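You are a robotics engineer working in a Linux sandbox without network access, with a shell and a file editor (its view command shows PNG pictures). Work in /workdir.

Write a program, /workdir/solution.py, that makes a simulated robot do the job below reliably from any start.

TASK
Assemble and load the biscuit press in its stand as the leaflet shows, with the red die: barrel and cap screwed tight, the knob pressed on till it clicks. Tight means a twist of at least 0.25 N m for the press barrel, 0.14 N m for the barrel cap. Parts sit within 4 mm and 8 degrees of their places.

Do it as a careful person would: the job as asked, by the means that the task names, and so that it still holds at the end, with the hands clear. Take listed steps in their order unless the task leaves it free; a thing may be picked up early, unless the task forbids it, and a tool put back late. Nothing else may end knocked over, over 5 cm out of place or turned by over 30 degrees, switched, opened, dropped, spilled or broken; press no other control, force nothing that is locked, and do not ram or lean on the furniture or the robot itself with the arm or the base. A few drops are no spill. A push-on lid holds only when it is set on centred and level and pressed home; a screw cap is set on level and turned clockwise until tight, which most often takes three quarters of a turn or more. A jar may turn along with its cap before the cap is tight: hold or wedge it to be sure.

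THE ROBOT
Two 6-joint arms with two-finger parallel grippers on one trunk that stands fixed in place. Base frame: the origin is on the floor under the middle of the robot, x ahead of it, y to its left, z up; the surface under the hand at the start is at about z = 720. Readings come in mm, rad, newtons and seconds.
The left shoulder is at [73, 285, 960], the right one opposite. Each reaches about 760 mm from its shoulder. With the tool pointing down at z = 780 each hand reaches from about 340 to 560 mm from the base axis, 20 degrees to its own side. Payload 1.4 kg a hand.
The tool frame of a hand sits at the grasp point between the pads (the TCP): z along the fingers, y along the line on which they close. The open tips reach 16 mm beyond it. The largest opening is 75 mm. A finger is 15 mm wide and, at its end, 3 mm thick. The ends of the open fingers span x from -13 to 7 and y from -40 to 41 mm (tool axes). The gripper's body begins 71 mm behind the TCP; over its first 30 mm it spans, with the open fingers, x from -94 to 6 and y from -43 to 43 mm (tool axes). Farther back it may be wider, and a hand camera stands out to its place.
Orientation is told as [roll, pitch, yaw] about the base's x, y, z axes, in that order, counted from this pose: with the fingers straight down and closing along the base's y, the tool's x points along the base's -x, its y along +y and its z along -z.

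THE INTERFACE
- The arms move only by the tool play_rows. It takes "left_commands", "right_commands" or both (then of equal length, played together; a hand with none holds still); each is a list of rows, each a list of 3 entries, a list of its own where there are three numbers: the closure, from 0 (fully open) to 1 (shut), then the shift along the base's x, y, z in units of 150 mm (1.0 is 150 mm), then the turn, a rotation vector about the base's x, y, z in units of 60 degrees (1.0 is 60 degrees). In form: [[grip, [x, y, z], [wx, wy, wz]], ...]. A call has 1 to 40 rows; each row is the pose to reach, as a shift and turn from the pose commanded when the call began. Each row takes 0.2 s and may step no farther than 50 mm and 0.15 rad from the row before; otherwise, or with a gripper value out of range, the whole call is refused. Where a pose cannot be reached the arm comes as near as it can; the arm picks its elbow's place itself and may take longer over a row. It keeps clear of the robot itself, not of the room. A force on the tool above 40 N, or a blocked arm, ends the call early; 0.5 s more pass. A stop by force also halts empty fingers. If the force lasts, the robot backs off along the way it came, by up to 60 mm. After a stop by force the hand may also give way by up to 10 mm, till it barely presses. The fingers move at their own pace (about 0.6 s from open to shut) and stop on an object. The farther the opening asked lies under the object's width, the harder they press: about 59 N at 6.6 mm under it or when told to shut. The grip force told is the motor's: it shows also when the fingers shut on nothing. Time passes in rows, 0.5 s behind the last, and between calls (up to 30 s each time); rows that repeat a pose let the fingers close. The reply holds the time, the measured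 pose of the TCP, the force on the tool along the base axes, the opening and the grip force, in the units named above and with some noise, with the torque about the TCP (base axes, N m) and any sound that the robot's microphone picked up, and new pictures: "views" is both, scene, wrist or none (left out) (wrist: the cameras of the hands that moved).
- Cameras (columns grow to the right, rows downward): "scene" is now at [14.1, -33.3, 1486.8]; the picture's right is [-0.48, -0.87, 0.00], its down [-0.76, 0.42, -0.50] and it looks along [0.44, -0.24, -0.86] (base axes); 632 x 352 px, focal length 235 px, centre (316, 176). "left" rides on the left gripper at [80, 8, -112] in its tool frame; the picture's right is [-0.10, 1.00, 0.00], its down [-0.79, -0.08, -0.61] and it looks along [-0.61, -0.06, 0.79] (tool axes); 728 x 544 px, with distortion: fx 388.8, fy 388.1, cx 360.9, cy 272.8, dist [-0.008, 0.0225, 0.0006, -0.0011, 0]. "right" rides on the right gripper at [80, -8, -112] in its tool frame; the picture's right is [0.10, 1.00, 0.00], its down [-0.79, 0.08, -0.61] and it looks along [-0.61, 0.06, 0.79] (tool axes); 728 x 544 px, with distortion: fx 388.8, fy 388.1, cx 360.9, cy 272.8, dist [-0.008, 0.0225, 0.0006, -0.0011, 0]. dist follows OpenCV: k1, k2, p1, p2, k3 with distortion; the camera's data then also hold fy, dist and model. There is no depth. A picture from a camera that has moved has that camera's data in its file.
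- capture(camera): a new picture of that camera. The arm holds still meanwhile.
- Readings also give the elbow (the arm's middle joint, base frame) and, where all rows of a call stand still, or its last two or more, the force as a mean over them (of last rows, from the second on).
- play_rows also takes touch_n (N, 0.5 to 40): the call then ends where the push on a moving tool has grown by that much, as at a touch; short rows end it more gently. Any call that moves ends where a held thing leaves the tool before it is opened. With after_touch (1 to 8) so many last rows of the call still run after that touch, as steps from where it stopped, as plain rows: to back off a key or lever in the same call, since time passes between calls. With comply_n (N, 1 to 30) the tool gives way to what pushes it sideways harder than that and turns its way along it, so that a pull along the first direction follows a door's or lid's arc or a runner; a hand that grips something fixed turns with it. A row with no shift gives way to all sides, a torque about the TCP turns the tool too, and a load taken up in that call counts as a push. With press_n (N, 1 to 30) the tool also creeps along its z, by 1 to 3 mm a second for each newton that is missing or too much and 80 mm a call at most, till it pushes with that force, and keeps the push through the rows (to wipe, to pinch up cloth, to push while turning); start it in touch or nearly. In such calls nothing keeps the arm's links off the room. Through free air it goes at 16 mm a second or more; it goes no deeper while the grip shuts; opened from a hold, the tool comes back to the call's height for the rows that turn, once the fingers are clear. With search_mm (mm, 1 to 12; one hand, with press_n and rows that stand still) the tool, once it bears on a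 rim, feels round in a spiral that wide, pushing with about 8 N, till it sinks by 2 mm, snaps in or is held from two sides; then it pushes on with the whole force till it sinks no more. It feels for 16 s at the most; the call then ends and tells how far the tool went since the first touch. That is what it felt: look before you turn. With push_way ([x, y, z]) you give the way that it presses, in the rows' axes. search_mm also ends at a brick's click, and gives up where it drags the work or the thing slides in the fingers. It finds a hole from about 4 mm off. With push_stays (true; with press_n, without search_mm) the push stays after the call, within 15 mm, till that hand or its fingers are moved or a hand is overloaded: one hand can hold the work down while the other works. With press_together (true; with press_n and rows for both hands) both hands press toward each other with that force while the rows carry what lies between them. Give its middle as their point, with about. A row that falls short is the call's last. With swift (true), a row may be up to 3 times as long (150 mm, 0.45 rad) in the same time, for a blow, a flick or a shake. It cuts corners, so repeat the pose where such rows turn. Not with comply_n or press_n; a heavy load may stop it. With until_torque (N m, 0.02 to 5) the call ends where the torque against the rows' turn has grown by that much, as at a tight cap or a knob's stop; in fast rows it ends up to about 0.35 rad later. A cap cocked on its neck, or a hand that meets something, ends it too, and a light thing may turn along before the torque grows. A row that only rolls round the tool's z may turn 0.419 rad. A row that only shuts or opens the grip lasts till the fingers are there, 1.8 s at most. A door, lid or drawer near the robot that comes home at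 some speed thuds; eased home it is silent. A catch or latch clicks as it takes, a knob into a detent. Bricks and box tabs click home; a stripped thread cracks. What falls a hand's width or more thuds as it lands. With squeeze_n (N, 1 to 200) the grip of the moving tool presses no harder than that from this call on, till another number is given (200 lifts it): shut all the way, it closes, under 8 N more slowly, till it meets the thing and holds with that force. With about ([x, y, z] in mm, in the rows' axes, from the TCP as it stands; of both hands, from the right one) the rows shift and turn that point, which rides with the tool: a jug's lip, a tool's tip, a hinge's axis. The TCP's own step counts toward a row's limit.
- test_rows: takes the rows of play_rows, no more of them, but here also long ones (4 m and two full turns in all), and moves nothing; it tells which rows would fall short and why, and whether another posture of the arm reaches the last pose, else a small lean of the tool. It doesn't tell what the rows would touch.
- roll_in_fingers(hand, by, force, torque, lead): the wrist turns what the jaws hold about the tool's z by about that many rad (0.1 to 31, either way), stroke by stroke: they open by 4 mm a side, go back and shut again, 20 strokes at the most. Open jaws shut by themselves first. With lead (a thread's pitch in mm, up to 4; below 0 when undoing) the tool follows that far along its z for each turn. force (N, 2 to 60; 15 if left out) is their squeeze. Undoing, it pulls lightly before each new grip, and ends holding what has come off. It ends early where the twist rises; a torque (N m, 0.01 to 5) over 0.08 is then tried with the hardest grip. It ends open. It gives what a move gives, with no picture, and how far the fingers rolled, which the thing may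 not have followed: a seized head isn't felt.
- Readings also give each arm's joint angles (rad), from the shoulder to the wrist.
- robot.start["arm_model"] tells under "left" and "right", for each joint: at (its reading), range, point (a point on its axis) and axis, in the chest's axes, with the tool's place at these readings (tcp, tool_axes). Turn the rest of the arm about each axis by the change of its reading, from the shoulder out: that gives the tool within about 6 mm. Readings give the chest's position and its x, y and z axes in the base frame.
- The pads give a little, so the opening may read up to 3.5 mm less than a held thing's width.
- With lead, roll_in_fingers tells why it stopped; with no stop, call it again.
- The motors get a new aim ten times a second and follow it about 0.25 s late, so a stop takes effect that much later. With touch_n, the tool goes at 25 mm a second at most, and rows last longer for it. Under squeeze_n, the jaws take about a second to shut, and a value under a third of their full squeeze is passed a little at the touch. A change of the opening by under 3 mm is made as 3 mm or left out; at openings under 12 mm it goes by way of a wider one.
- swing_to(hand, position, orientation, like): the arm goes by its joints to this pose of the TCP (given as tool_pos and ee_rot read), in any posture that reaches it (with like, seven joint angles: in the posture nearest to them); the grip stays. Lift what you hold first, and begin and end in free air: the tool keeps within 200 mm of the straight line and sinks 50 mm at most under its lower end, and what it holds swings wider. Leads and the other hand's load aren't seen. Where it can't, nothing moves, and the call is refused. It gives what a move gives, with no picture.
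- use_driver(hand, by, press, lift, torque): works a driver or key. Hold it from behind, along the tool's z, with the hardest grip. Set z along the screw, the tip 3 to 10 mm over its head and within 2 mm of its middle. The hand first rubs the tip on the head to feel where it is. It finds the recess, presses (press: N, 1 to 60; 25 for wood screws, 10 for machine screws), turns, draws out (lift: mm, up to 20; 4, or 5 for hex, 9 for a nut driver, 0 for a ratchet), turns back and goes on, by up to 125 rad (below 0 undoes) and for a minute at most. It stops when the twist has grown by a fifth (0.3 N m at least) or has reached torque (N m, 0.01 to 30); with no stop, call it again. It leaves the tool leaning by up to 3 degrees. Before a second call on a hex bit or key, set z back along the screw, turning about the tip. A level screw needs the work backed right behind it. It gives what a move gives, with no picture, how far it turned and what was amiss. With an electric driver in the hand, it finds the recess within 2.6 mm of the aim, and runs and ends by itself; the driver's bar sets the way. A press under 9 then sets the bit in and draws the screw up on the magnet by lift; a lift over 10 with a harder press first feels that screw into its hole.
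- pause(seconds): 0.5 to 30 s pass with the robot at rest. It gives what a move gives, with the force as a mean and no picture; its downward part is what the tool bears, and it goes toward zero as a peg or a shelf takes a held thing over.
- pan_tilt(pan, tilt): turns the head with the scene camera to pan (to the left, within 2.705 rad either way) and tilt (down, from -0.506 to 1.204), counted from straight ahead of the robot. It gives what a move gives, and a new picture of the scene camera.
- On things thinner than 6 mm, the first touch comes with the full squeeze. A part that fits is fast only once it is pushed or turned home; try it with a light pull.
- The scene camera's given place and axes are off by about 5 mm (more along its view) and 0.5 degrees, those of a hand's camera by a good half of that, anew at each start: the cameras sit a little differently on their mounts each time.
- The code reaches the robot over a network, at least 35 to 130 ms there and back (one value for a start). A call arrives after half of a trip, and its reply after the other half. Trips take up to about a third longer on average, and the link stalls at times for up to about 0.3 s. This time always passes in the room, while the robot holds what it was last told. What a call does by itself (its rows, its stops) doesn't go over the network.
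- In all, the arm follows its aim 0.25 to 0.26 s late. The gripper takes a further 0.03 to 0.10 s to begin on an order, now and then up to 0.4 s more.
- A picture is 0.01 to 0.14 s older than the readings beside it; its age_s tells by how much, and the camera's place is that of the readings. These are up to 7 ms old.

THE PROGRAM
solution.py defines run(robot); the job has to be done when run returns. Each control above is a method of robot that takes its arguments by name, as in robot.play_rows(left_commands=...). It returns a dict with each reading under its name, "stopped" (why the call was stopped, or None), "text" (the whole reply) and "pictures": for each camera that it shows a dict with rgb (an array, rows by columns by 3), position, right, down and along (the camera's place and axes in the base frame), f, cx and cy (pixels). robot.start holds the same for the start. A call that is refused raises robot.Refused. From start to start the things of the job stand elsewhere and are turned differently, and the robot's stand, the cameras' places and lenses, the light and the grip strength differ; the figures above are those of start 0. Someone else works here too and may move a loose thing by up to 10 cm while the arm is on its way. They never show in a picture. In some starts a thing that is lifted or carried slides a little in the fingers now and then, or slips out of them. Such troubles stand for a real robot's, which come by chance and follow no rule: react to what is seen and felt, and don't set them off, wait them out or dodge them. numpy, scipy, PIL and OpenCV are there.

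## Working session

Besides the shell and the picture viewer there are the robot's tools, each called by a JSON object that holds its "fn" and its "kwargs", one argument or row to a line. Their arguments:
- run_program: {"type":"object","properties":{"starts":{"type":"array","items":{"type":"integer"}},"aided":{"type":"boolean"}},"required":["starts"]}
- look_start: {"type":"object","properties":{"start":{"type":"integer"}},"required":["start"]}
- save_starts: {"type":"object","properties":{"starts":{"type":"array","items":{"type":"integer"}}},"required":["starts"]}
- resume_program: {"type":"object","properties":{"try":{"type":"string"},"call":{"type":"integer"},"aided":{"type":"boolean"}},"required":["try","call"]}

Start 0 reads:
t: 0.0
left_tool_pos: [275.2, -2.6, 951.4]
left_ee_rot: [-0.007, -0.012, -0.002]
left_wrist_force: [-0.3, -0.6, 0.1]
left_moment: [-0.02, 0.01, 0.01]
left_gripper_width: 75.0
left_finger_force: 0.0
left_joint angles: [0.864, 0.485, 0.0, 1.332, 1.312, 1.576, 0.862]
left_elbow: [153.0, 191.0, 1194.1]
right_tool_pos: [262.8, -293.6, 1016.4]
right_ee_rot: [0.007, 0.002, 0.0]
right_wrist_force: [0.2, -0.6, 1.0]
right_moment: [-0.01, -0.01, -0.03]
right_gripper_width: 75.0
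right_finger_force: 0.1
right_joint angles: [0.021, -0.086, 0.0, 1.765, 1.466, 1.564, 0.021]
right_elbow: [57.1, -299.9, 1222.9]
chest position: [-0.1, -0.1, 960.0]
chest axes: [[1.0, 0.0, 0.0], [0.0, 1.0, 0.0], [0.0, 0.0, 1.0]]
head pan, tilt: [-0.506, 1.044]
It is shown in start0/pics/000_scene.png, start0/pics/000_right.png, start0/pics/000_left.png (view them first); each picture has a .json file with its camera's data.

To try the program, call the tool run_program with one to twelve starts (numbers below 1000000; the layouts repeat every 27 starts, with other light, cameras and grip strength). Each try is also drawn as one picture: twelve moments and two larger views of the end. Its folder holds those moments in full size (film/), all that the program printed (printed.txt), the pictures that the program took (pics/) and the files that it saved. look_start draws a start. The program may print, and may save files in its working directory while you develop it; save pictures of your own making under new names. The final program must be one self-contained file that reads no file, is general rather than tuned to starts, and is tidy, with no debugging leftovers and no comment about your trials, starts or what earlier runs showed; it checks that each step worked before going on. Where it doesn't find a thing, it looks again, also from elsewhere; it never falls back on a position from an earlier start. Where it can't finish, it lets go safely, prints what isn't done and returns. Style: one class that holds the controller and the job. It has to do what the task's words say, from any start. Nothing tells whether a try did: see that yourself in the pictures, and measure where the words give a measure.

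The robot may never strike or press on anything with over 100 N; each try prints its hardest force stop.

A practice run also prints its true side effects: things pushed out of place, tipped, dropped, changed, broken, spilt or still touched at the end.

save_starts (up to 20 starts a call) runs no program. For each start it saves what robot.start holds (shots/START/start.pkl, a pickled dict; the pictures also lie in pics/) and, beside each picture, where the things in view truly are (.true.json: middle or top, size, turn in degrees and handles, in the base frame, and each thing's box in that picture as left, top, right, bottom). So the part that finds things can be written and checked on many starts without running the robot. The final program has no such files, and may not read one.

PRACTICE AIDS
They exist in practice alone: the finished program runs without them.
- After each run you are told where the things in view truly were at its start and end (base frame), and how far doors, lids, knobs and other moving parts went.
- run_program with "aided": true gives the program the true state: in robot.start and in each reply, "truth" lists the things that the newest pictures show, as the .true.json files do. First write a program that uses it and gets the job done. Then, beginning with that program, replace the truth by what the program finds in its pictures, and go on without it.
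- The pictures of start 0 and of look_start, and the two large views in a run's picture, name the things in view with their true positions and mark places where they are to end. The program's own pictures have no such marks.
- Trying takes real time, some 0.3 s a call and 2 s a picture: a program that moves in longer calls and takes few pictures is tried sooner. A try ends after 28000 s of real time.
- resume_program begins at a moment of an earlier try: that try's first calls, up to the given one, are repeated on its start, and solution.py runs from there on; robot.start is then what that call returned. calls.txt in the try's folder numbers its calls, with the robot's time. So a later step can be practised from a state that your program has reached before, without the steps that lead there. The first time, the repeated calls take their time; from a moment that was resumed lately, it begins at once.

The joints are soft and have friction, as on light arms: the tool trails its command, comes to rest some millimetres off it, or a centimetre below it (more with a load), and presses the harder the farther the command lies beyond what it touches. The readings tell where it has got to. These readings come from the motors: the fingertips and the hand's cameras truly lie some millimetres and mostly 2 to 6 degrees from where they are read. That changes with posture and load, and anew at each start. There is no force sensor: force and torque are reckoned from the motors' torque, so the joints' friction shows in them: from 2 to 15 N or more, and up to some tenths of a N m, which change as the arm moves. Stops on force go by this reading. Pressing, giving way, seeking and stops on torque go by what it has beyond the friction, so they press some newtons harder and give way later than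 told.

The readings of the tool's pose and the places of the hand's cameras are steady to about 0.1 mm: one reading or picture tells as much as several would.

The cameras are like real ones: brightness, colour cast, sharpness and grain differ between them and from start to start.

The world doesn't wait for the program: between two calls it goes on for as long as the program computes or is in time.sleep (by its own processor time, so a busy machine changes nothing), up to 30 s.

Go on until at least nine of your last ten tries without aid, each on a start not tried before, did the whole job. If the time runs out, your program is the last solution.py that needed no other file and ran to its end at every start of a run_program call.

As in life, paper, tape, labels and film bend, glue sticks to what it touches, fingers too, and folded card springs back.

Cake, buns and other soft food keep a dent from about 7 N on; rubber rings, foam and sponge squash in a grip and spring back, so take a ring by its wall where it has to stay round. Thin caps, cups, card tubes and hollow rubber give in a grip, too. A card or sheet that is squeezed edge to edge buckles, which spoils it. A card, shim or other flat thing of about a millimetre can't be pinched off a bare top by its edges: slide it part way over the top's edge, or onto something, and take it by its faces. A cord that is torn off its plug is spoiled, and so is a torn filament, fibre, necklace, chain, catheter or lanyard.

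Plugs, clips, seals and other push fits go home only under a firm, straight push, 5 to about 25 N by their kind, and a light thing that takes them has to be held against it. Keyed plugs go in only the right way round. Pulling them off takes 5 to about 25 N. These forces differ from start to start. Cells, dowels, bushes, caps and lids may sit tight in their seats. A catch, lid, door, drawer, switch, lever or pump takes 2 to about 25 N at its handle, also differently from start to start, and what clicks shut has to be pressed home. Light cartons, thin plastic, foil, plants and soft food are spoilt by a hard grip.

```bash
cd /workdir; ls -laR . | head -50; cat start0/pics/*.json; nproc; free -g
```

```text
.:
total 16
drwxr-xr-x  4 agent agent 4096 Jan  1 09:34 .
drwxr-xr-x 22 root  root  4096 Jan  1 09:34 ..
drwxr-xr-x  2 agent agent 4096 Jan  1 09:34 pics
drwxr-xr-x  3 agent agent 4096 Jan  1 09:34 start0

./pics:
total 8
drwxr-xr-x 2 agent agent 4096 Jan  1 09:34 .
drwxr-xr-x 4 agent agent 4096 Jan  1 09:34 ..

./start0:
total 12
drwxr-xr-x 3 agent agent 4096 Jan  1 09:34 .
drwxr-xr-x 4 agent agent 4096 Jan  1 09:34 ..
drwxr-xr-x 2 agent agent 4096 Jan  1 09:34 pics

./start0/pics:
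total 1604
drwxr-xr-x 2 agent agent   4096 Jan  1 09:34 .
drwxr-xr-x 3 agent agent   4096 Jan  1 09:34 ..
-rw-r--r-- 1 agent agent    274 Jan  1  1970 000_left.json
-rw-r--r-- 1 agent agent 570212 Jan  1  1970 000_left.png
-rw-r--r-- 1 agent agent    273 Jan  1  1970 000_right.json
-rw-r--r-- 1 agent agent 662511 Jan  1  1970 000_right.png
-rw-r--r-- 1 agent agent    196 Jan  1  1970 000_scene.json
-rw-r--r-- 1 agent agent 382730 Jan  1  1970 000_scene.png
{"position": [193.4, 6.4, 1060.7], "right": [0.0994, 0.9951, -0.0062], "down": [0.7798, -0.0741, 0.6217], "along": [0.6181, -0.0667, -0.7832], "f": 388.8, "cx": 360.9, "cy": 272.8, "fy": 388.1, "dist": [-0.008, 0.0225, 0.0006, -0.0011, 0], "model": "radial", "age_s": 0.043}{"position": [182.5, -301.5, 1127.2], "right": [-0.097, 0.9952, 0.0058], "down": [0.7883, 0.0733, 0.6109], "along": [0.6076, 0.0638, -0.7916], "f": 388.8, "cx": 360.9, "cy": 272.8, "fy": 388.1, "dist": [-0.008, 0.0225, 0.0006, -0.0011, 0], "model": "radial", "age_s": 0.03}{"position": [14.1, -33.3, 1486.8], "right": [-0.4844, -0.8748, 0.0], "down": [-0.7558, 0.4185, -0.5036], "along": [0.4406, -0.2439, -0.8639], "f": 235.2, "cx": 316.0, "cy": 176.0, "age_s": 0.024}2
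               total        used        free      shared  buff/cache   available
Mem:               3           0           3           0           0           3
Swap:              0           0           0
```

View /workdir/start0/pics/000_scene.png

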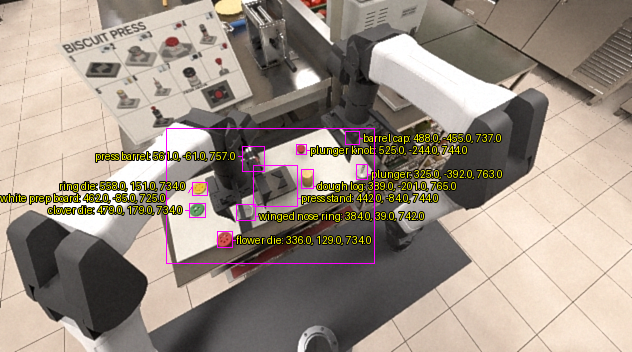

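View /workdir/start0/pics/000_right.png

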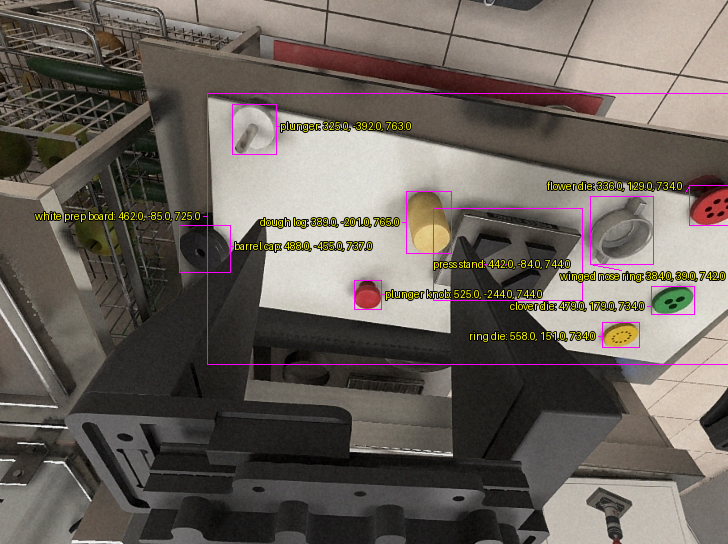

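View /workdir/start0/pics/000_left.png

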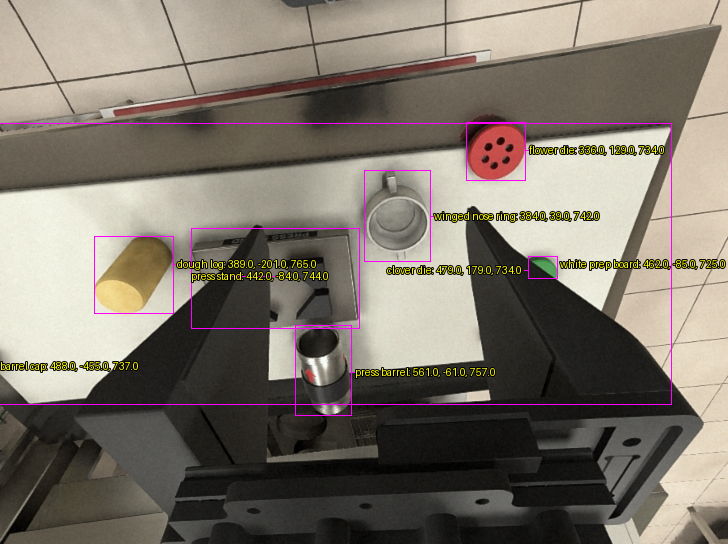

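{"fn": "save_starts", "kwargs": {
  "starts": [0,1,2,3,4,5,6,7,8,9,10,11,12,13,14,15,16,17,18,19]
}}

```text
shots/0: start.pkl, pics/000_scene.true.json, pics/000_right.true.json, pics/000_left.true.json
shots/1: start.pkl, pics/000_scene.true.json, pics/000_right.true.json, pics/000_left.true.json
shots/2: start.pkl, pics/000_scene.true.json, pics/000_right.true.json, pics/000_left.true.json
shots/3: start.pkl, pics/000_scene.true.json, pics/000_right.true.json, pics/000_left.true.json
shots/4: start.pkl, pics/000_scene.true.json, pics/000_right.true.json, pics/000_left.true.json
shots/5: start.pkl, pics/000_scene.true.json, pics/000_right.true.json, pics/000_left.true.json
shots/6: start.pkl, pics/000_scene.true.json, pics/000_right.true.json, pics/000_left.true.json
shots/7: start.pkl, pics/000_scene.true.json, pics/000_right.true.json, pics/000_left.true.json
shots/8: start.pkl, pics/000_scene.true.json, pics/000_right.true.json, pics/000_left.true.json
shots/9: start.pkl, pics/000_scene.true.json, pics/000_right.true.json, pics/000_left.true.json
shots/10: start.pkl, pics/000_scene.true.json, pics/000_right.true.json, pics/000_left.true.json
shots/11: start.pkl, pics/000_scene.true.json, pics/000_right.true.json, pics/000_left.true.json
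shots/12: start.pkl, pics/000_scene.true.json, pics/000_right.true.json, pics/000_left.true.json
shots/13: start.pkl, pics/000_scene.true.json, pics/000_right.true.json, pics/000_left.true.json
shots/14: start.pkl, pics/000_scene.true.json, pics/000_right.true.json, pics/000_left.true.json
shots/15: start.pkl, pics/000_scene.true.json, pics/000_right.true.json, pics/000_left.true.json
shots/16: start.pkl, pics/000_scene.true.json, pics/000_right.true.json, pics/000_left.true.json
shots/17: start.pkl, pics/000_scene.true.json, pics/000_right.true.json, pics/000_left.true.json
shots/18: start.pkl, pics/000_scene.true.json, pics/000_right.true.json, pics/000_left.true.json
shots/19: start.pkl, pics/000_scene.true.json, pics/000_right.true.json, pics/000_left.true.json
```

```bash
cd /workdir; python3 -c "
from PIL import Image
im=Image.open('start0/pics/000_scene.png').crop((50,0,260,150)).resize((1260,900),Image.LANCZOS); im.save('/tmp/leaf.png')"; python3 --version; pip list 2>/dev/null
```

```text
Python 3.13.15
```

View /tmp/leaf.png

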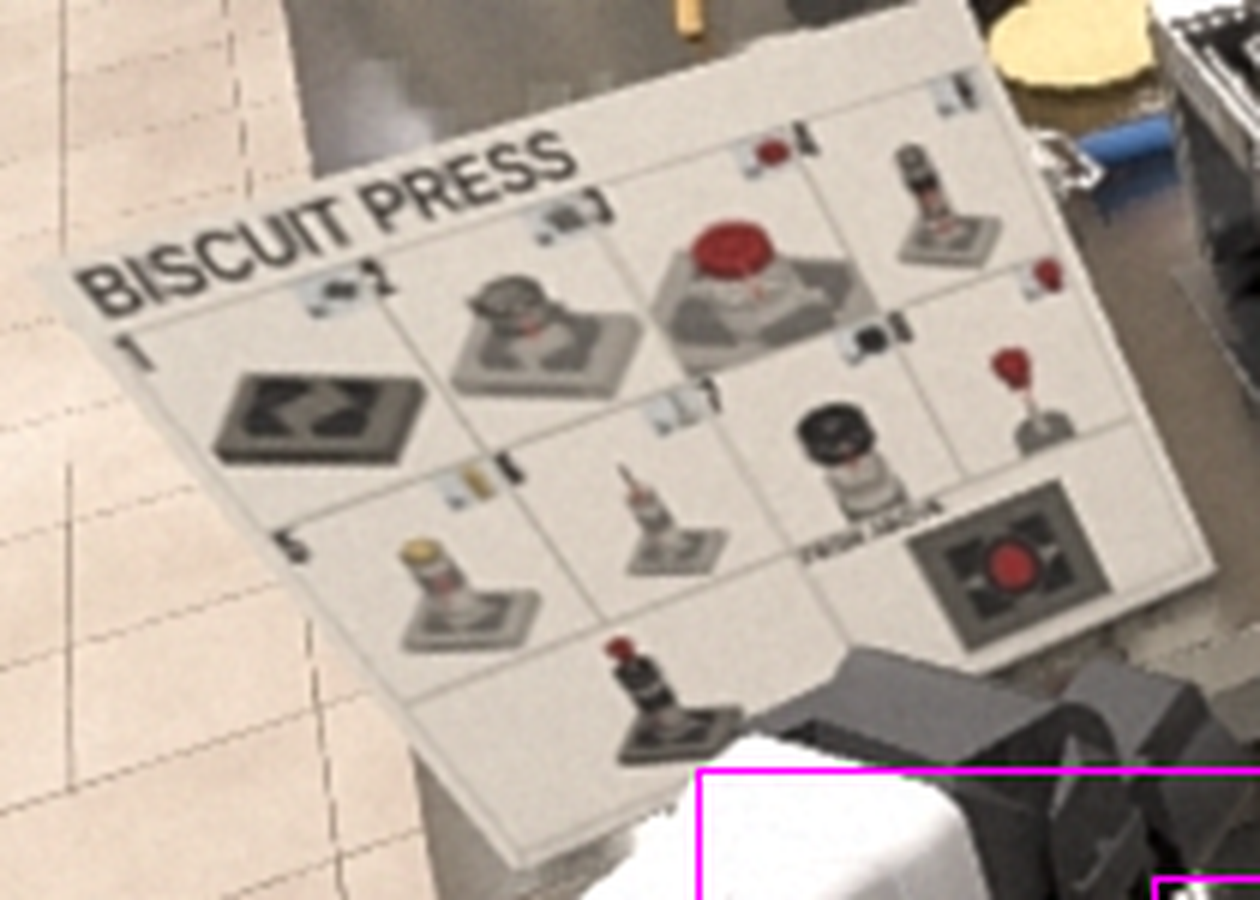

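{"fn": "save_starts", "kwargs": {
  "starts": [20,21,22,23,24,25,26,27,28,29]
}}

```text
shots/20: start.pkl, pics/000_scene.true.json, pics/000_right.true.json, pics/000_left.true.json
shots/21: start.pkl, pics/000_scene.true.json, pics/000_right.true.json, pics/000_left.true.json
shots/22: start.pkl, pics/000_scene.true.json, pics/000_right.true.json, pics/000_left.true.json
shots/23: start.pkl, pics/000_scene.true.json, pics/000_right.true.json, pics/000_left.true.json
shots/24: start.pkl, pics/000_scene.true.json, pics/000_right.true.json, pics/000_left.true.json
shots/25: start.pkl, pics/000_scene.true.json, pics/000_right.true.json, pics/000_left.true.json
shots/26: start.pkl, pics/000_scene.true.json, pics/000_right.true.json, pics/000_left.true.json
shots/27: start.pkl, pics/000_scene.true.json, pics/000_right.true.json, pics/000_left.true.json
shots/28: start.pkl, pics/000_scene.true.json, pics/000_right.true.json, pics/000_left.true.json
shots/29: start.pkl, pics/000_scene.true.json, pics/000_right.true.json, pics/000_left.true.json
```

```bash
cd /workdir; cat shots/0/pics/000_scene.true.json; echo; python3 -c "
import pickle,numpy as np
s=pickle.load(open('shots/0/start.pkl','rb'))
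for k,v in s.items():
    if k=='pictures':
        for c,p in v.items(): print(c,{a:(b if a!='rgb' else b.shape) for a,b in p.items()})
    else: print(k,':',v)
"; python3 -c "
import numpy,scipy,cv2,PIL;print(numpy.__version__,scipy.__version__,cv2.__version__,PIL.__version__)
import importlib
for m in ['matplotlib','torch','sklearn','mujoco','numba','skimage']:
    try: importlib.import_module(m); print(m,'yes')
    except Exception as e: print(m,'no')
"; which gcc g++ cc
```

```text
{"time_s": 0.0, "things": [{"name": "press stand", "centre": [442.0, -84.0, 744.0], "size": [150.0, 110.0, 28.0], "yaw": -93.0, "tilt": 0, "foot_top_z": [730.0, 758.0], "box": [253, 165, 297, 206]}, {"name": "winged nose ring", "centre": [384.0, 39.0, 742.0], "size": [88.0, 58.0, 24.0], "yaw": 2.0, "tilt": 0, "foot_top_z": [730.0, 754.0], "box": [236, 204, 255, 220]}, {"name": "flower die", "centre": [336.0, 129.0, 734.0], "size": [48.0, 48.0, 9.0], "yaw": 169.0, "tilt": 0, "foot_top_z": [730.0, 739.0], "box": [217, 231, 232, 247]}, {"name": "dough log", "centre": [389.0, -201.0, 765.0], "size": [40.0, 40.0, 70.0], "yaw": -147.0, "tilt": 0, "foot_top_z": [730.0, 800.0], "box": [301, 169, 313, 188]}, {"name": "plunger", "centre": [325.0, -392.0, 763.0], "size": [42.0, 42.0, 66.0], "yaw": -177.0, "tilt": 0, "foot_top_z": [730.0, 796.0], "box": [356, 164, 367, 179]}, {"name": "press barrel", "centre": [561.0, -61.0, 757.0], "size": [54.0, 54.0, 100.0], "yaw": -162.0, "tilt": 90, "foot_top_z": [730.0, 784.0], "box": [242, 146, 264, 171]}, {"name": "barrel cap", "centre": [488.0, -455.0, 737.0], "size": [58.0, 58.0, 19.0], "yaw": -56.0, "tilt": 17, "foot_top_z": [717.0, 758.0], "box": [345, 131, 359, 144]}, {"name": "plunger knob", "centre": [525.0, -244.0, 744.0], "size": [36.0, 36.0, 29.0],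 "yaw": -163.0, "tilt": 0, "foot_top_z": [730.0, 759.0], "box": [296, 144, 306, 154]}, {"name": "white prep board", "centre": [462.0, -85.0, 725.0], "size": [720.0, 280.0, 10.0], "yaw": -93.0, "tilt": 0, "foot_top_z": [720.0, 730.0], "box": [166, 128, 374, 263]}, {"name": "clover die", "centre": [479.0, 179.0, 734.0], "size": [48.0, 48.0, 9.0], "yaw": -93.0, "tilt": 0, "foot_top_z": [730.0, 739.0], "box": [189, 203, 205, 217]}, {"name": "ring die", "centre": [558.0, 151.0, 734.0], "size": [48.0, 48.0, 9.0], "yaw": -93.0, "tilt": 0, "foot_top_z": [730.0, 739.0], "box": [192, 182, 207, 195]}]}
stopped : None
text : t: 0.0
left_tool_pos: [275.2, -2.6, 951.4]
left_ee_rot: [-0.007, -0.012, -0.002]
left_wrist_force: [-0.3, -0.6, 0.1]
left_moment: [-0.02, 0.01, 0.01]
left_gripper_width: 75.0
left_finger_force: 0.0
left_joint angles: [0.864, 0.485, 0.0, 1.332, 1.312, 1.576, 0.862]
left_elbow: [153.0, 191.0, 1194.1]
right_tool_pos: [262.8, -293.6, 1016.4]
right_ee_rot: [0.007, 0.002, 0.0]
right_wrist_force: [0.2, -0.6, 1.0]
right_moment: [-0.01, -0.01, -0.03]
right_gripper_width: 75.0
right_finger_force: 0.1
right_joint angles: [0.021, -0.086, 0.0, 1.765, 1.466, 1.564, 0.021]
right_elbow: [57.1, -299.9, 1222.9]
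chest position: [-0.1, -0.1, 960.0]
chest axes: [[1.0, 0.0, 0.0], [0.0, 1.0, 0.0], [0.0, 0.0, 1.0]]
head pan, tilt: [-0.506, 1.044]
t : 0.0
left_tool_pos : [275.2, -2.6, 951.4]
left_ee_rot : [-0.007, -0.012, -0.002]
left_wrist_force : [-0.3, -0.6, 0.1]
left_moment : [-0.02, 0.01, 0.01]
left_gripper_width : 75.0
left_finger_force : 0.0
left_joint angles : [0.864, 0.485, 0.0, 1.332, 1.312, 1.576, 0.862]
left_elbow : [153.0, 191.0, 1194.1]
right_tool_pos : [262.8, -293.6, 1016.4]
right_ee_rot : [0.007, 0.002, 0.0]
right_wrist_force : [0.2, -0.6, 1.0]
right_moment : [-0.01, -0.01, -0.03]
right_gripper_width : 75.0
right_finger_force : 0.1
right_joint angles : [0.021, -0.086, 0.0, 1.765, 1.466, 1.564, 0.021]
right_elbow : [57.1, -299.9, 1222.9]
chest position : [-0.1, -0.1, 960.0]
chest axes : [[1.0, 0.0, 0.0], [0.0, 1.0, 0.0], [0.0, 0.0, 1.0]]
head pan, tilt : [-0.506, 1.044]
scene {'position': array([  14.1,  -33.3, 1486.8]), 'right': array([-0.4844, -0.8748,  0.    ]), 'down': array([-0.7558,  0.4185, -0.5036]), 'along': array([ 0.4406, -0.2439, -0.8639]), 'f': 235.2, 'cx': 316.0, 'cy': 176.0, 'age_s': 0.024, 'rgb': (352, 632, 3)}
right {'position': array([ 182.5, -301.5, 1127.2]), 'right': array([-0.097 ,  0.9952,  0.0058]), 'down': array([0.7883, 0.0733, 0.6109]), 'along': array([ 0.6076,  0.0638, -0.7916]), 'f': 388.8, 'cx': 360.9, 'cy': 272.8, 'fy': 388.1, 'dist': array([-0.008 ,  0.0225,  0.0006, -0.0011,  0.    ]), 'model': 'radial', 'age_s': 0.03, 'rgb': (544, 728, 3)}
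left {'position': array([ 193.4,    6.4, 1060.7]), 'right': array([ 0.0994,  0.9951, -0.0062]), 'down': array([ 0.7798, -0.0741,  0.6217]), 'along': array([ 0.6181, -0.0667, -0.7832]), 'f': 388.8, 'cx': 360.9, 'cy': 272.8, 'fy': 388.1, 'dist': array([-0.008 ,  0.0225,  0.0006, -0.0011,  0.    ]), 'model': 'radial', 'age_s': 0.043, 'rgb': (544, 728, 3)}
arm_model : {'left': {'at': [0.86464, 0.4852, 0.0, 1.33116, 1.31284, 1.57533, 0.86289], 'range': [[-2.58309, 3.01942], [-1.53589, 2.05949], [0.0, 0.0], [0.03491, 3.05433], [-1.53589, 1.53589], [0.03491, 3.10669], [-2.05949, 2.05949]], 'point': [[60.0, 300.0, -40.9], [73.0, 284.8, 0.0], [73.0, 284.8, 0.0], [152.9, 191.1, 233.5], [316.5, -0.8, 232.2], [342.8, -31.6, 158.7], [317.6, -1.7, 122.9]], 'axis': [[0.0, 0.0, -1.0], [0.7608, 0.6489, 0.0], [0.0, 0.0, 0.0], [0.7608, 0.6489, 0.0], [0.7608, 0.6489, 0.0], [0.6489, -0.7608, 0.0124], [-0.0115, 0.0065, 0.9999]], 'slides': [False, False, False, False, False, False, False], 'tcp': [275.1, -2.5, -8.6], 'tool_axes': [[-0.9999, 0.0016, -0.0115], [0.0017, 1.0, -0.0065], [0.0115, -0.0065, -0.9999]]}, 'right': {'at': [0.02129, -0.08604, 0.0, 1.764, 1.46555, 1.56434, 0.02147], 'range': [[-2.58309, 3.01942], [-1.53589, 2.05949], [0.0, 0.0], [0.03491, 3.05433], [-1.53589, 1.53589], [0.03491, 3.10669], [-2.05949, 2.05949]], 'point': [[60.0, -300.0, -40.9], [80.0, -299.5, 0.0], [80.0, -299.5, 0.0], [57.3, -300.0, 263.0], [307.2, -294.7, 296.5], [346.6, -293.9, 222.4], [307.0, -294.5, 187.2]], 'axis': [[0.0, 0.0, 1.0], [-0.0213, 0.9998, 0.0], [0.0, 0.0, 0.0], [-0.0213, 0.9998, 0.0], [-0.0213, 0.9998, 0.0], [-0.9998, -0.0213, 0.002], [-0.0021, 0.0064, -1.0]], 'slides': [False, False, False, False, False, False, False], 'tcp': [262.8, -293.7, 56.3], 'tool_axes': [[-1.0, 0.0001, 0.0021], [0.0001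, 1.0, 0.0064], [-0.0021, 0.0064, -1.0]]}}
2.3.5 1.16.1 4.12.0 12.3.0
matplotlib no
torch no
sklearn no
mujoco yes
numba no
skimage nowhich: no gcc in (/usr/local/sbin:/usr/local/bin:/usr/sbin:/usr/bin:/sbin:/bin)
which: no g++ in (/usr/local/sbin:/usr/local/bin:/usr/sbin:/usr/bin:/sbin:/bin)
which: no cc in (/usr/local/sbin:/usr/local/bin:/usr/sbin:/usr/bin:/sbin:/bin)
```

```bash
cd /workdir; mkdir -p dev; cat > dev/truths.py <<'E'
import json,glob,pickle,sys
def truth(s):
    d={}
    for c in ['scene','left','right']:
        for t in json.load(open(f'/workdir/shots/{s}/pics/000_{c}.true.json'))['things']:
            d[t['name']]=t
    return d
if __name__=='__main__':
  for s in range(30):
    d=truth(s)
    st=pickle.load(open(f'/workdir/shots/{s}/start.pkl','rb'))
    print('START',s,st['left_tool_pos'],st['right_tool_pos'],st['head pan, tilt'],st['chest position'])
    for n in sorted(d):
        t=d[n]
        print('   %-18s'%n,t['centre'],t['size'],'yaw',t['yaw'],'tilt',t['tilt'],t['foot_top_z'],{k:v for k,v in t.items() if k not in('name','centre','size','yaw','tilt','foot_top_z','box')} or '')
E
python3 dev/truths.py | head -200
```

```text
START 0 [275.2, -2.6, 951.4] [262.8, -293.6, 1016.4] [-0.506, 1.044] [-0.1, -0.1, 960.0]
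   barrel cap         [488.0, -455.0, 737.0] [58.0, 58.0, 19.0] yaw -56.0 tilt 17 [717.0, 758.0] 
   clover die         [479.0, 179.0, 734.0] [48.0, 48.0, 9.0] yaw -93.0 tilt 0 [730.0, 739.0] 
   dough log          [389.0, -201.0, 765.0] [40.0, 40.0, 70.0] yaw -147.0 tilt 0 [730.0, 800.0] 
   flower die         [336.0, 129.0, 734.0] [48.0, 48.0, 9.0] yaw 169.0 tilt 0 [730.0, 739.0] 
   plunger            [325.0, -392.0, 763.0] [42.0, 42.0, 66.0] yaw -177.0 tilt 0 [730.0, 796.0] 
   plunger knob       [525.0, -244.0, 744.0] [36.0, 36.0, 29.0] yaw -163.0 tilt 0 [730.0, 759.0] 
   press barrel       [561.0, -61.0, 757.0] [54.0, 54.0, 100.0] yaw -162.0 tilt 90 [730.0, 784.0] 
   press stand        [442.0, -84.0, 744.0] [150.0, 110.0, 28.0] yaw -93.0 tilt 0 [730.0, 758.0] 
   ring die           [558.0, 151.0, 734.0] [48.0, 48.0, 9.0] yaw -93.0 tilt 0 [730.0, 739.0] 
   white prep board   [462.0, -85.0, 725.0] [720.0, 280.0, 10.0] yaw -93.0 tilt 0 [720.0, 730.0] 
   winged nose ring   [384.0, 39.0, 742.0] [88.0, 58.0, 24.0] yaw 2.0 tilt 0 [730.0, 754.0] 
START 1 [294.4, 411.8, 977.0] [314.4, -290.6, 1013.8] [0.045, 1.169] [0.0, -0.1, 959.9]
   barrel cap         [217.0, -135.0, 738.0] [58.0, 58.0, 19.0] yaw -98.0 tilt 19 [718.0, 758.0] 
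   clover die         [360.0, 222.0, 734.0] [48.0, 48.0, 9.0] yaw -89.0 tilt 0 [730.0, 739.0] 
   cooking apple      [321.0, -574.0, 666.0] [72.0, 72.0, 64.0] yaw -8.0 tilt 0 [634.0, 698.0] 
   dough log          [467.0, 23.0, 765.0] [40.0, 40.0, 70.0] yaw -104.0 tilt 0 [730.0, 800.0] 
   doughnut tray      [425.0, -680.0, 878.0] [300.0, 200.0, 16.0] yaw -90.0 tilt 0 [870.0, 886.0] 
   flower die         [426.0, 102.0, 734.0] [48.0, 48.0, 9.0] yaw -98.0 tilt 0 [730.0, 739.0] Traceback (most recent call last):
  File "/workdir/dev/truths.py", line 15, in <module>
    print('   %-18s'%n,t['centre'],t['size'],'yaw',t['yaw'],'tilt',t['tilt'],t['foot_top_z'],{k:v for k,v in t.items() if k not in('name','centre','size','yaw','tilt','foot_top_z','box')} or '')
                                   ~^^^^^^^^
KeyError: 'size'
```

```bash
cd /workdir; cat > dev/truths.py <<'E'
import json,glob,pickle,sys
NAMES=['press stand','winged nose ring','flower die','clover die','ring die','press barrel','dough log','plunger','barrel cap','plunger knob','white prep board']
def truth(s):
    d={}
    for c in ['scene','left','right']:
        for t in json.load(open(f'/workdir/shots/{s}/pics/000_{c}.true.json'))['things']:
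            d[t['name']]=t
    return d
if __name__=='__main__':
  oth=set()
  for s in range(30):
    d=truth(s)
    st=pickle.load(open(f'/workdir/shots/{s}/start.pkl','rb'))
    print('START',s,st['left_tool_pos'],st['right_tool_pos'],st['head pan, tilt'])
    for n in sorted(d):
        t=d[n]
        if n not in NAMES: oth.add(n); continue
        print('   %-12s'%n[:12],*[int(x) for x in t['centre']],'y',int(t['yaw']),'t',t['tilt'],end=';')
    print()
  print(oth)
  for n in NAMES:
    print(n,set(tuple(truth(s)[n]['size']) for s in range(30) if n in truth(s)))
E
python3 dev/truths.py | sed 's/  */ /g'
```

```text
START 0 [275.2, -2.6, 951.4] [262.8, -293.6, 1016.4] [-0.506, 1.044]
 barrel cap 488 -455 737 y -56 t 17; clover die 479 179 734 y -93 t 0; dough log 389 -201 765 y -147 t 0; flower die 336 129 734 y 169 t 0; plunger 325 -392 763 y -177 t 0; plunger knob 525 -244 744 y -163 t 0; press barrel 561 -61 757 y -162 t 90; press stand 442 -84 744 y -93 t 0; ring die 558 151 734 y -93 t 0; white prep b 462 -85 725 y -93 t 0; winged nose 384 39 742 y 2 t 0;
START 1 [294.4, 411.8, 977.0] [314.4, -290.6, 1013.8] [0.045, 1.169]
 barrel cap 217 -135 738 y -98 t 19; clover die 360 222 734 y -89 t 0; dough log 467 23 765 y -104 t 0; flower die 426 102 734 y -98 t 0; plunger 304 -336 763 y 12 t 0; plunger knob 500 -329 744 y -105 t 0; press barrel 196 217 751 y -117 t 100; press stand 296 -8 744 y -167 t 0; ring die 441 199 734 y -89 t 0; white prep b 361 -43 725 y -89 t 0; winged nose 313 127 742 y -9 t 0;
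START 2 [302.8, 140.0, 973.8] [310.2, -122.5, 996.3] [0.016, 1.08]
 barrel cap 539 -161 739 y -113 t 0; clover die 262 341 734 y -49 t 0; dough log 375 48 765 y -80 t 0; flower die 380 189 734 y 40 t 0; plunger 627 -139 763 y 151 t 0; plunger knob 634 89 744 y 116 t 0; press barrel 464 227 757 y 127 t 90; press stand 557 151 744 y -138 t 0; ring die 339 375 734 y -49 t 0; white prep b 432 138 725 y -49 t 0; winged nose 249 190 742 y 68 t 0;
START 3 [325.2, 73.5, 951.4] [346.8, -289.7, 950.8] [-0.211, 0.911]
 barrel cap 525 -241 739 y 9 t 0; clover die 452 156 734 y -92 t 0; dough log 429 -336 765 y -103 t 0; flower die 345 208 734 y 113 t 0; plunger 348 -222 763 y -124 t 0; plunger knob 551 -126 744 y -156 t 0; press barrel 532 -6 757 y 60 t 90; press stand 419 -108 744 y -92 t 0; ring die 531 129 734 y -92 t 0; white prep b 439 -109 725 y -92 t 0; winged nose 374 34 742 y -125 t 0;
START 4 [350.0, 493.8, 954.2] [351.1, -181.0, 950.3] [-0.056, 1.019]
 barrel cap 520 -164 739 y -60 t 0; clover die 410 265 734 y -90 t 0; dough log 503 -80 765 y -6 t 0; flower die 548 116 734 y 52 t 25; plunger 245 -185 758 y -9 t 21; plunger knob 400 -305 744 y 48 t 0; press barrel 302 323 757 y -153 t 90; press stand 385 0 744 y -90 t 0; ring die 490 240 734 y -90 t 0; white prep b 405 0 725 y -90 t 0; winged nose 422 153 742 y -97 t 0;
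START 5 [320.5, 103.2, 985.7] [260.6, -461.1, 1016.4] [-0.096, 1.08]
 barrel cap 309 -87 739 y -113 t 0; clover die 411 320 734 y -88 t 0; dough log 512 -272 765 y 65 t 0; flower die 270 308 734 y -82 t 0; plunger 445 -216 763 y 95 t 0; plunger knob 375 -176 744 y 22 t 0; press barrel 449 228 757 y -8 t 90; press stand 450 0 744 y -105 t 0; ring die 491 298 734 y -88 t 0; white prep b 415 55 725 y -88 t 0; winged nose 268 139 741 y 87 t 20;
START 6 [311.6, 118.0, 980.6] [294.2, -158.4, 1017.8] [0.113, 1.065]
 barrel cap 393 76 739 y 103 t 0; clover die 527 316 734 y -92 t 0; dough log 636 -259 765 y 38 t 0; flower die 374 193 734 y 148 t 25; plunger 525 -258 763 y 72 t 0; plunger knob 402 -249 744 y -171 t 0; press barrel 487 2 757 y -27 t 90; press stand 637 -131 744 y -167 t 0; ring die 606 288 734 y -92 t 0; white prep b 512 51 725 y -92 t 0; winged nose 434 -101 742 y -38 t 0;
START 7 [321.3, 98.5, 951.9] [382.9, -262.2, 951.4] [0.22, 1.065]
 barrel cap 430 -270 739 y -63 t 0; clover die 487 312 734 y -91 t 0; dough log 587 -148 765 y -35 t 0; flower die 382 60 734 y 24 t 0; plunger 540 -308 763 y 112 t 0; plunger knob 354 -175 744 y -105 t 0; press barrel 369 357 757 y -34 t 90; press stand 587 52 744 y -161 t 0; ring die 567 286 734 y -91 t 0; white prep b 479 47 725 y -91 t 0; winged nose 440 228 742 y -85 t 0;
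START 8 [266.8, 65.9, 1002.6] [322.0, -227.6, 1008.3] [-0.08, 1.068]
 barrel cap 387 -221 739 y -172 t 0; clover die 460 265 734 y -90 t 0; dough log 518 27 765 y 73 t 0; flower die 305 160 732 y 155 t 19; plunger 464 -298 763 y -101 t 0; plunger knob 471 -124 744 y 84 t 0; press barrel 589 55 757 y 6 t 90; press stand 369 11 744 y -163 t 0; ring die 540 240 734 y -90 t 0; white prep b 455 0 725 y -90 t 0; winged nose 366 254 742 y 13 t 0;
START 9 [258.2, 82.5, 993.3] [350.7, -181.5, 951.6] [0.12, 1.119]
 barrel cap 316 -304 739 y 4 t 0; clover die 380 277 734 y -91 t 0; dough log 476 -225 765 y -14 t 0; flower die 269 323 734 y 71 t 0; plunger 504 -114 763 y -14 t 0; plunger knob 402 -292 744 y 53 t 0; press barrel 489 165 757 y 150 t 90; press stand 284 -99 744 y -75 t 0; ring die 460 251 734 y -91 t 0; white prep b 371 12 725 y -91 t 0; winged nose 456 29 742 y -168 t 0;
START 10 [375.8, 216.1, 951.8] [266.6, -453.9, 1013.1] [0.33, 1.154]
 barrel cap 548 13 739 y -55 t 0; clover die 460 265 734 y -90 t 0; dough log 643 -239 740 y 93 t 90; flower die 342 314 734 y 95 t 0; plunger 404 -213 763 y -173 t 0; plunger knob 482 -151 744 y 45 t 0; press barrel 611 -135 754 y 20 t 78; press stand 370 -17 744 y -30 t 0; ring die 540 240 734 y -90 t 0; white prep b 455 0 725 y -90 t 0; winged nose 386 209 742 y 98 t 0;
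START 11 [371.9, 457.0, 951.3] [313.4, -240.0, 993.9] [0.136, 1.201]
 barrel cap 474 -198 739 y 142 t 0; clover die 425 256 734 y -94 t 0; dough log 500 -364 765 y -54 t 0; flower die 279 29 734 y 56 t 0; plunger 484 -289 763 y -20 t 0; plunger knob 288 -158 744 y 78 t 0; press barrel 386 134 757 y 134 t 90; press stand 434 -26 744 y -161 t 0; ring die 503 225 734 y -94 t 0; white prep b 401 -8 725 y -94 t 0; winged nose 318 323 742 y 132 t 0;
START 12 [389.2, 418.6, 945.2] [291.5, -265.3, 973.9] [-0.539, 1.134]
 barrel cap 553 -269 737 y 163 t 17; clover die 406 156 734 y -89 t 0; dough log 510 -156 765 y -78 t 0; flower die 362 80 734 y -53 t 0; plunger 325 -340 763 y -13 t 0; plunger knob 266 -132 744 y -14 t 0; press barrel 524 -35 757 y 115 t 90; press stand 383 -109 744 y -89 t 0; ring die 486 132 734 y -89 t 0; white prep b 403 -109 725 y -89 t 0; winged nose 266 12 742 y 5 t 0;
START 13 [256.7, 93.4, 1013.5] [259.9, -86.6, 1009.3] [0.068, 1.072]
 barrel cap 540 14 739 y -53 t 0; clover die 427 318 734 y -92 t 0; dough log 314 -233 765 y -100 t 0; flower die 317 343 734 y 94 t 0; plunger 416 -249 763 y -54 t 0; plunger knob 514 -254 744 y 102 t 0; press barrel 548 149 757 y 133 t 90; press stand 325 -65 744 y -51 t 0; ring die 506 290 734 y -92 t 0; white prep b 412 53 725 y -92 t 0; winged nose 355 237 742 y 154 t 0;
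START 14 [375.8, 216.6, 951.8] [268.0, -65.4, 1009.0] [0.124, 1.019]
 barrel cap 613 -217 739 y -56 t 0; clover die 528 358 734 y -94 t 0; dough log 477 -185 765 y -35 t 0; flower die 514 288 734 y -132 t 0; plunger 444 -257 763 y 163 t 0; plunger knob 383 -127 744 y 20 t 0; press barrel 601 -9 757 y 52 t 90; press stand 445 169 744 y -13 t 0; ring die 606 327 734 y -94 t 0; white prep b 503 94 725 y -94 t 0; winged nose 622 108 742 y -8 t 0;
START 15 [301.2, 148.0, 1002.7] [290.8, -163.0, 1023.1] [0.332, 1.061]
 barrel cap 420 -184 739 y 139 t 0; clover die 469 420 734 y -91 t 0; dough log 534 197 765 y 58 t 0; flower die 315 240 733 y 8 t 23; plunger 548 -227 758 y 52 t 22; plunger knob 563 29 744 y -32 t 0; press barrel 401 270 757 y 82 t 90; press stand 398 63 744 y -116 t 0; ring die 548 393 734 y -91 t 0; white prep b 457 155 725 y -91 t 0; winged nose 356 408 742 y 40 t 0;
START 16 [274.3, -0.0, 952.2] [378.7, -281.2, 951.7] [-0.604, 1.147]
 barrel cap 595 -307 737 y -47 t 16; clover die 470 168 734 y -92 t 0; dough log 515 -432 765 y 8 t 0; flower die 364 -44 734 y -99 t 0; plunger 386 -184 763 y -64 t 0; plunger knob 386 -388 744 y 38 t 0; press barrel 561 18 757 y -69 t 90; press stand 564 -151 744 y 136 t 0; ring die 549 140 734 y -92 t 0; white prep b 454 -96 725 y -92 t 0; winged nose 442 33 742 y 4 t 0;
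START 17 [289.3, 167.7, 981.9] [255.0, -99.7, 1011.7] [-0.037, 1.035]
 barrel cap 382 -93 739 y 96 t 0; clover die 505 248 734 y -89 t 0; dough log 693 56 740 y -91 t 90; flower die 371 255 734 y -93 t 0; plunger 503 -277 763 y 12 t 0; plunger knob 620 -112 744 y 38 t 0; press barrel 474 318 757 y -1 t 90; press stand 502 87 744 y -72 t 0; ring die 585 225 734 y -89 t 0; white prep b 504 -17 725 y -89 t 0; winged nose 367 84 742 y 6 t 0;
START 18 [260.9, 76.9, 990.6] [357.2, -168.9, 951.6] [0.122, 1.08]
 barrel cap 364 132 739 y 94 t 0; clover die 479 266 734 y -91 t 0; dough log 466 -291 765 y -77 t 0; flower die 372 216 734 y 43 t 0; plunger 539 -341 763 y -82 t 0; plunger knob 357 -251 744 y 128 t 0; press barrel 483 97 757 y 173 t 90; press stand 477 -75 744 y -120 t 0; ring die 559 240 734 y -91 t 0; white prep b 468 2 725 y -91 t 0; winged nose 412 346 742 y -166 t 0;
START 19 [357.9, 178.8, 955.0] [265.9, -458.7, 1014.8] [0.002, 0.904]
 barrel cap 546 -160 739 y -169 t 0; clover die 541 300 734 y -88 t 0; dough log 505 -30 765 y -156 t 0; flower die 446 254 734 y -75 t 0; plunger 715 -251 758 y -158 t 24; plunger knob 440 -196 744 y 19 t 0; press barrel 679 93 757 y -34 t 90; press stand 481 103 744 y -125 t 0; ring die 622 278 734 y -88 t 0; white prep b 546 35 725 y -88 t 0; winged nose 424 355 742 y 177 t 0;
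START 20 [322.6, 89.3, 952.3] [306.4, -249.6, 991.1] [-0.056, 0.843]
 barrel cap 525 -268 739 y 161 t 0; clover die 533 159 734 y -91 t 0; dough log 601 -256 765 y -116 t 0; flower die 384 217 733 y 38 t 23; plunger 421 -191 763 y -107 t 0; plunger knob 514 -364 744 y 36 t 0; press barrel 631 33 757 y -109 t 90; press stand 554 -127 744 y 71 t 0; ring die 613 133 734 y -91 t 0; white prep b 526 -106 725 y -91 t 0; winged nose 414 -7 742 y 112 t 0;
START 21 [343.3, 197.3, 951.7] [257.0, -90.4, 1012.8] [0.15, 1.1]
 barrel cap 430 205 739 y -156 t 0; clover die 234 257 734 y -45 t 0; dough log 400 102 765 y 86 t 0; flower die 335 19 734 y -120 t 0; plunger 587 -73 763 y -147 t 0; plunger knob 666 -182 744 y -145 t 0; press barrel 394 -42 757 y 167 t 90; press stand 541 60 744 y -139 t 0; ring die 308 296 734 y -45 t 0; white prep b 417 66 725 y -45 t 0; winged nose 250 112 742 y -29 t 0;
START 22 [285.7, 174.7, 1001.8] [262.9, -71.1, 1016.5] [0.164, 1.049]
 barrel cap 636 149 739 y 132 t 19; clover die 319 283 734 y -47 t 0; dough log 438 -51 765 y -60 t 0; flower die 363 32 734 y 167 t 0; plunger 549 -164 763 y -26 t 0; plunger knob 754 -128 744 y -98 t 0; press barrel 590 -26 757 y 126 t 90; press stand 501 74 744 y 120 t 0; ring die 394 320 734 y -47 t 0; white prep b 497 87 725 y -47 t 0; winged nose 306 123 742 y 126 t 0;
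START 23 [273.2, 24.8, 952.0] [315.9, -237.1, 996.8] [0.03, 1.147]
 barrel cap 311 -262 739 y -78 t 0; clover die 410 165 734 y -90 t 0; dough log 521 -240 765 y -173 t 0; flower die 324 243 734 y 14 t 0; plunger 531 -446 763 y 5 t 0; plunger knob 450 -338 744 y -5 t 0; press barrel 539 40 757 y 17 t 90; press stand 470 -111 744 y 143 t 0; ring die 490 140 734 y -90 t 0; white prep b 405 -100 725 y -90 t 0; winged nose 254 -91 739 y -77 t 16;
START 24 [326.0, 68.9, 952.6] [302.3, -253.6, 951.5] [0.154, 1.082]
 barrel cap 337 -270 739 y -73 t 0; clover die 482 304 734 y -91 t 0; dough log 582 -136 765 y -123 t 0; flower die 357 80 734 y -84 t 0; plunger 520 -284 763 y -118 t 0; plunger knob 328 -124 744 y 170 t 0; press barrel 339 304 757 y -83 t 90; press stand 461 -52 744 y -68 t 0; ring die 561 277 734 y -91 t 0; white prep b 471 39 725 y -91 t 0; winged nose 573 132 742 y -153 t 0;
START 25 [300.7, 392.1, 950.1] [371.9, -267.1, 951.5] [-0.021, 1.044]
 barrel cap 601 -145 739 y 107 t 0; clover die 510 165 734 y -90 t 0; dough log 368 -309 765 y 64 t 0; flower die 427 218 734 y -65 t 0; plunger 373 -224 763 y 92 t 0; plunger knob 391 -144 744 y 30 t 0; press barrel 550 59 757 y -67 t 90; press stand 566 -344 744 y 170 t 0; ring die 590 140 734 y -90 t 0; white prep b 505 -100 725 y -90 t 0; winged nose 355 21 740 y -88 t 16;
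START 26 [269.5, 50.1, 951.9] [284.8, -273.3, 951.9] [-0.206, 1.063]
 barrel cap 300 -358 739 y -19 t 0; clover die 434 203 734 y -90 t 0; dough log 381 -417 765 y 73 t 0; flower die 446 132 734 y -13 t 0; plunger 457 -289 763 y 178 t 0; plunger knob 377 -190 744 y -3 t 0; press barrel 359 272 757 y 124 t 90; press stand 542 -115 744 y 155 t 0; ring die 514 178 734 y -90 t 0; white prep b 428 -62 725 y -90 t 0; winged nose 303 -105 742 y -73 t 0;
START 27 [274.9, 5.1, 951.3] [294.8, -261.4, 1014.3] [-0.307, 1.066]
 barrel cap 488 -455 737 y -56 t 17; clover die 479 179 734 y -93 t 0; dough log 389 -201 765 y -147 t 0; flower die 336 129 734 y 169 t 0; plunger 325 -392 763 y -177 t 0; plunger knob 525 -244 744 y -163 t 0; press barrel 561 -61 757 y -162 t 90; press stand 442 -84 744 y -93 t 0; ring die 558 151 734 y -93 t 0; white prep b 462 -85 725 y -93 t 0; winged nose 384 39 742 y 2 t 0;
START 28 [269.6, 40.9, 996.2] [283.0, -176.8, 1023.1] [-0.346, 1.161]
 barrel cap 217 -135 738 y -98 t 19; clover die 360 222 734 y -89 t 0; dough log 467 23 765 y -104 t 0; flower die 426 102 734 y -98 t 0; plunger 304 -336 763 y 12 t 0; plunger knob 500 -329 744 y -105 t 0; press barrel 196 217 751 y -117 t 100; press stand 296 -8 744 y -167 t 0; ring die 441 199 734 y -89 t 0; white prep b 361 -43 725 y -89 t 0; winged nose 313 127 742 y -9 t 0;
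START 29 [302.9, 139.8, 997.7] [314.0, -113.0, 993.0] [0.515, 1.155]
 barrel cap 539 -161 739 y -113 t 0; clover die 262 341 734 y -49 t 0; dough log 375 48 765 y -80 t 0; flower die 380 189 734 y 40 t 0; plunger 627 -139 763 y 151 t 0; plunger knob 634 89 744 y 116 t 0; press barrel 464 227 757 y 127 t 90; press stand 557 151 744 y -138 t 0; ring die 339 375 734 y -49 t 0; white prep b 432 138 725 y -49 t 0; winged nose 249 190 742 y 68 t 0;
{'pasta roller crank', 'sugared doughnut', 'doughnut tray', 'cooking apple', 'biscuit press leaflet'}
press stand {(150.0, 110.0, 28.0)}
winged nose ring {(88.0, 58.0, 24.0)}
flower die {(48.0, 48.0, 9.0)}
clover die {(48.0, 48.0, 9.0)}
ring die {(48.0, 48.0, 9.0)}
press barrel {(54.0, 54.0, 100.0)}
dough log {(40.0, 40.0, 70.0)}
plunger {(42.0, 42.0, 66.0)}
barrel cap {(58.0, 58.0, 19.0)}
plunger knob {(36.0, 36.0, 29.0)}
white prep board {(720.0, 280.0, 10.0)}
```

```bash
cd /workdir; cat > dev/sheet.py <<'E'
import sys,pickle,numpy as np,cv2
from PIL import Image
def sheet(ims,cols,out,scale=1.0,labels=None):
    h=max(i.shape[0] for i in ims);w=max(i.shape[1] for i in ims)
    rows=(len(ims)+cols-1)//cols
    S=np.zeros((rows*h,cols*w,3),np.uint8)
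    for k,i in enumerate(ims):
        i=i.copy()
        if labels: cv2.putText(i,str(labels[k]),(5,22),0,0.7,(0,255,255),2)
        S[k//cols*h:k//cols*h+i.shape[0],k%cols*w:k%cols*w+i.shape[1]]=i
    if scale!=1: S=cv2.resize(S,None,fx=scale,fy=scale,interpolation=cv2.INTER_AREA if scale<1 else cv2.INTER_CUBIC)
    Image.fromarray(S).save(out)
if __name__=='__main__':
    ims=[];lab=[]
    for s in sys.argv[2:]:
        st=pickle.load(open(f'/workdir/shots/{s}/start.pkl','rb'))
        for c in sys.argv[1].split(','):
            ims.append(st['pictures'][c]['rgb']);lab.append(s+c)
    sheet(ims,2,'/tmp/s.png',1,lab)
E
python3 dev/sheet.py left,right 4 10 15
```

```text
(no output)
```

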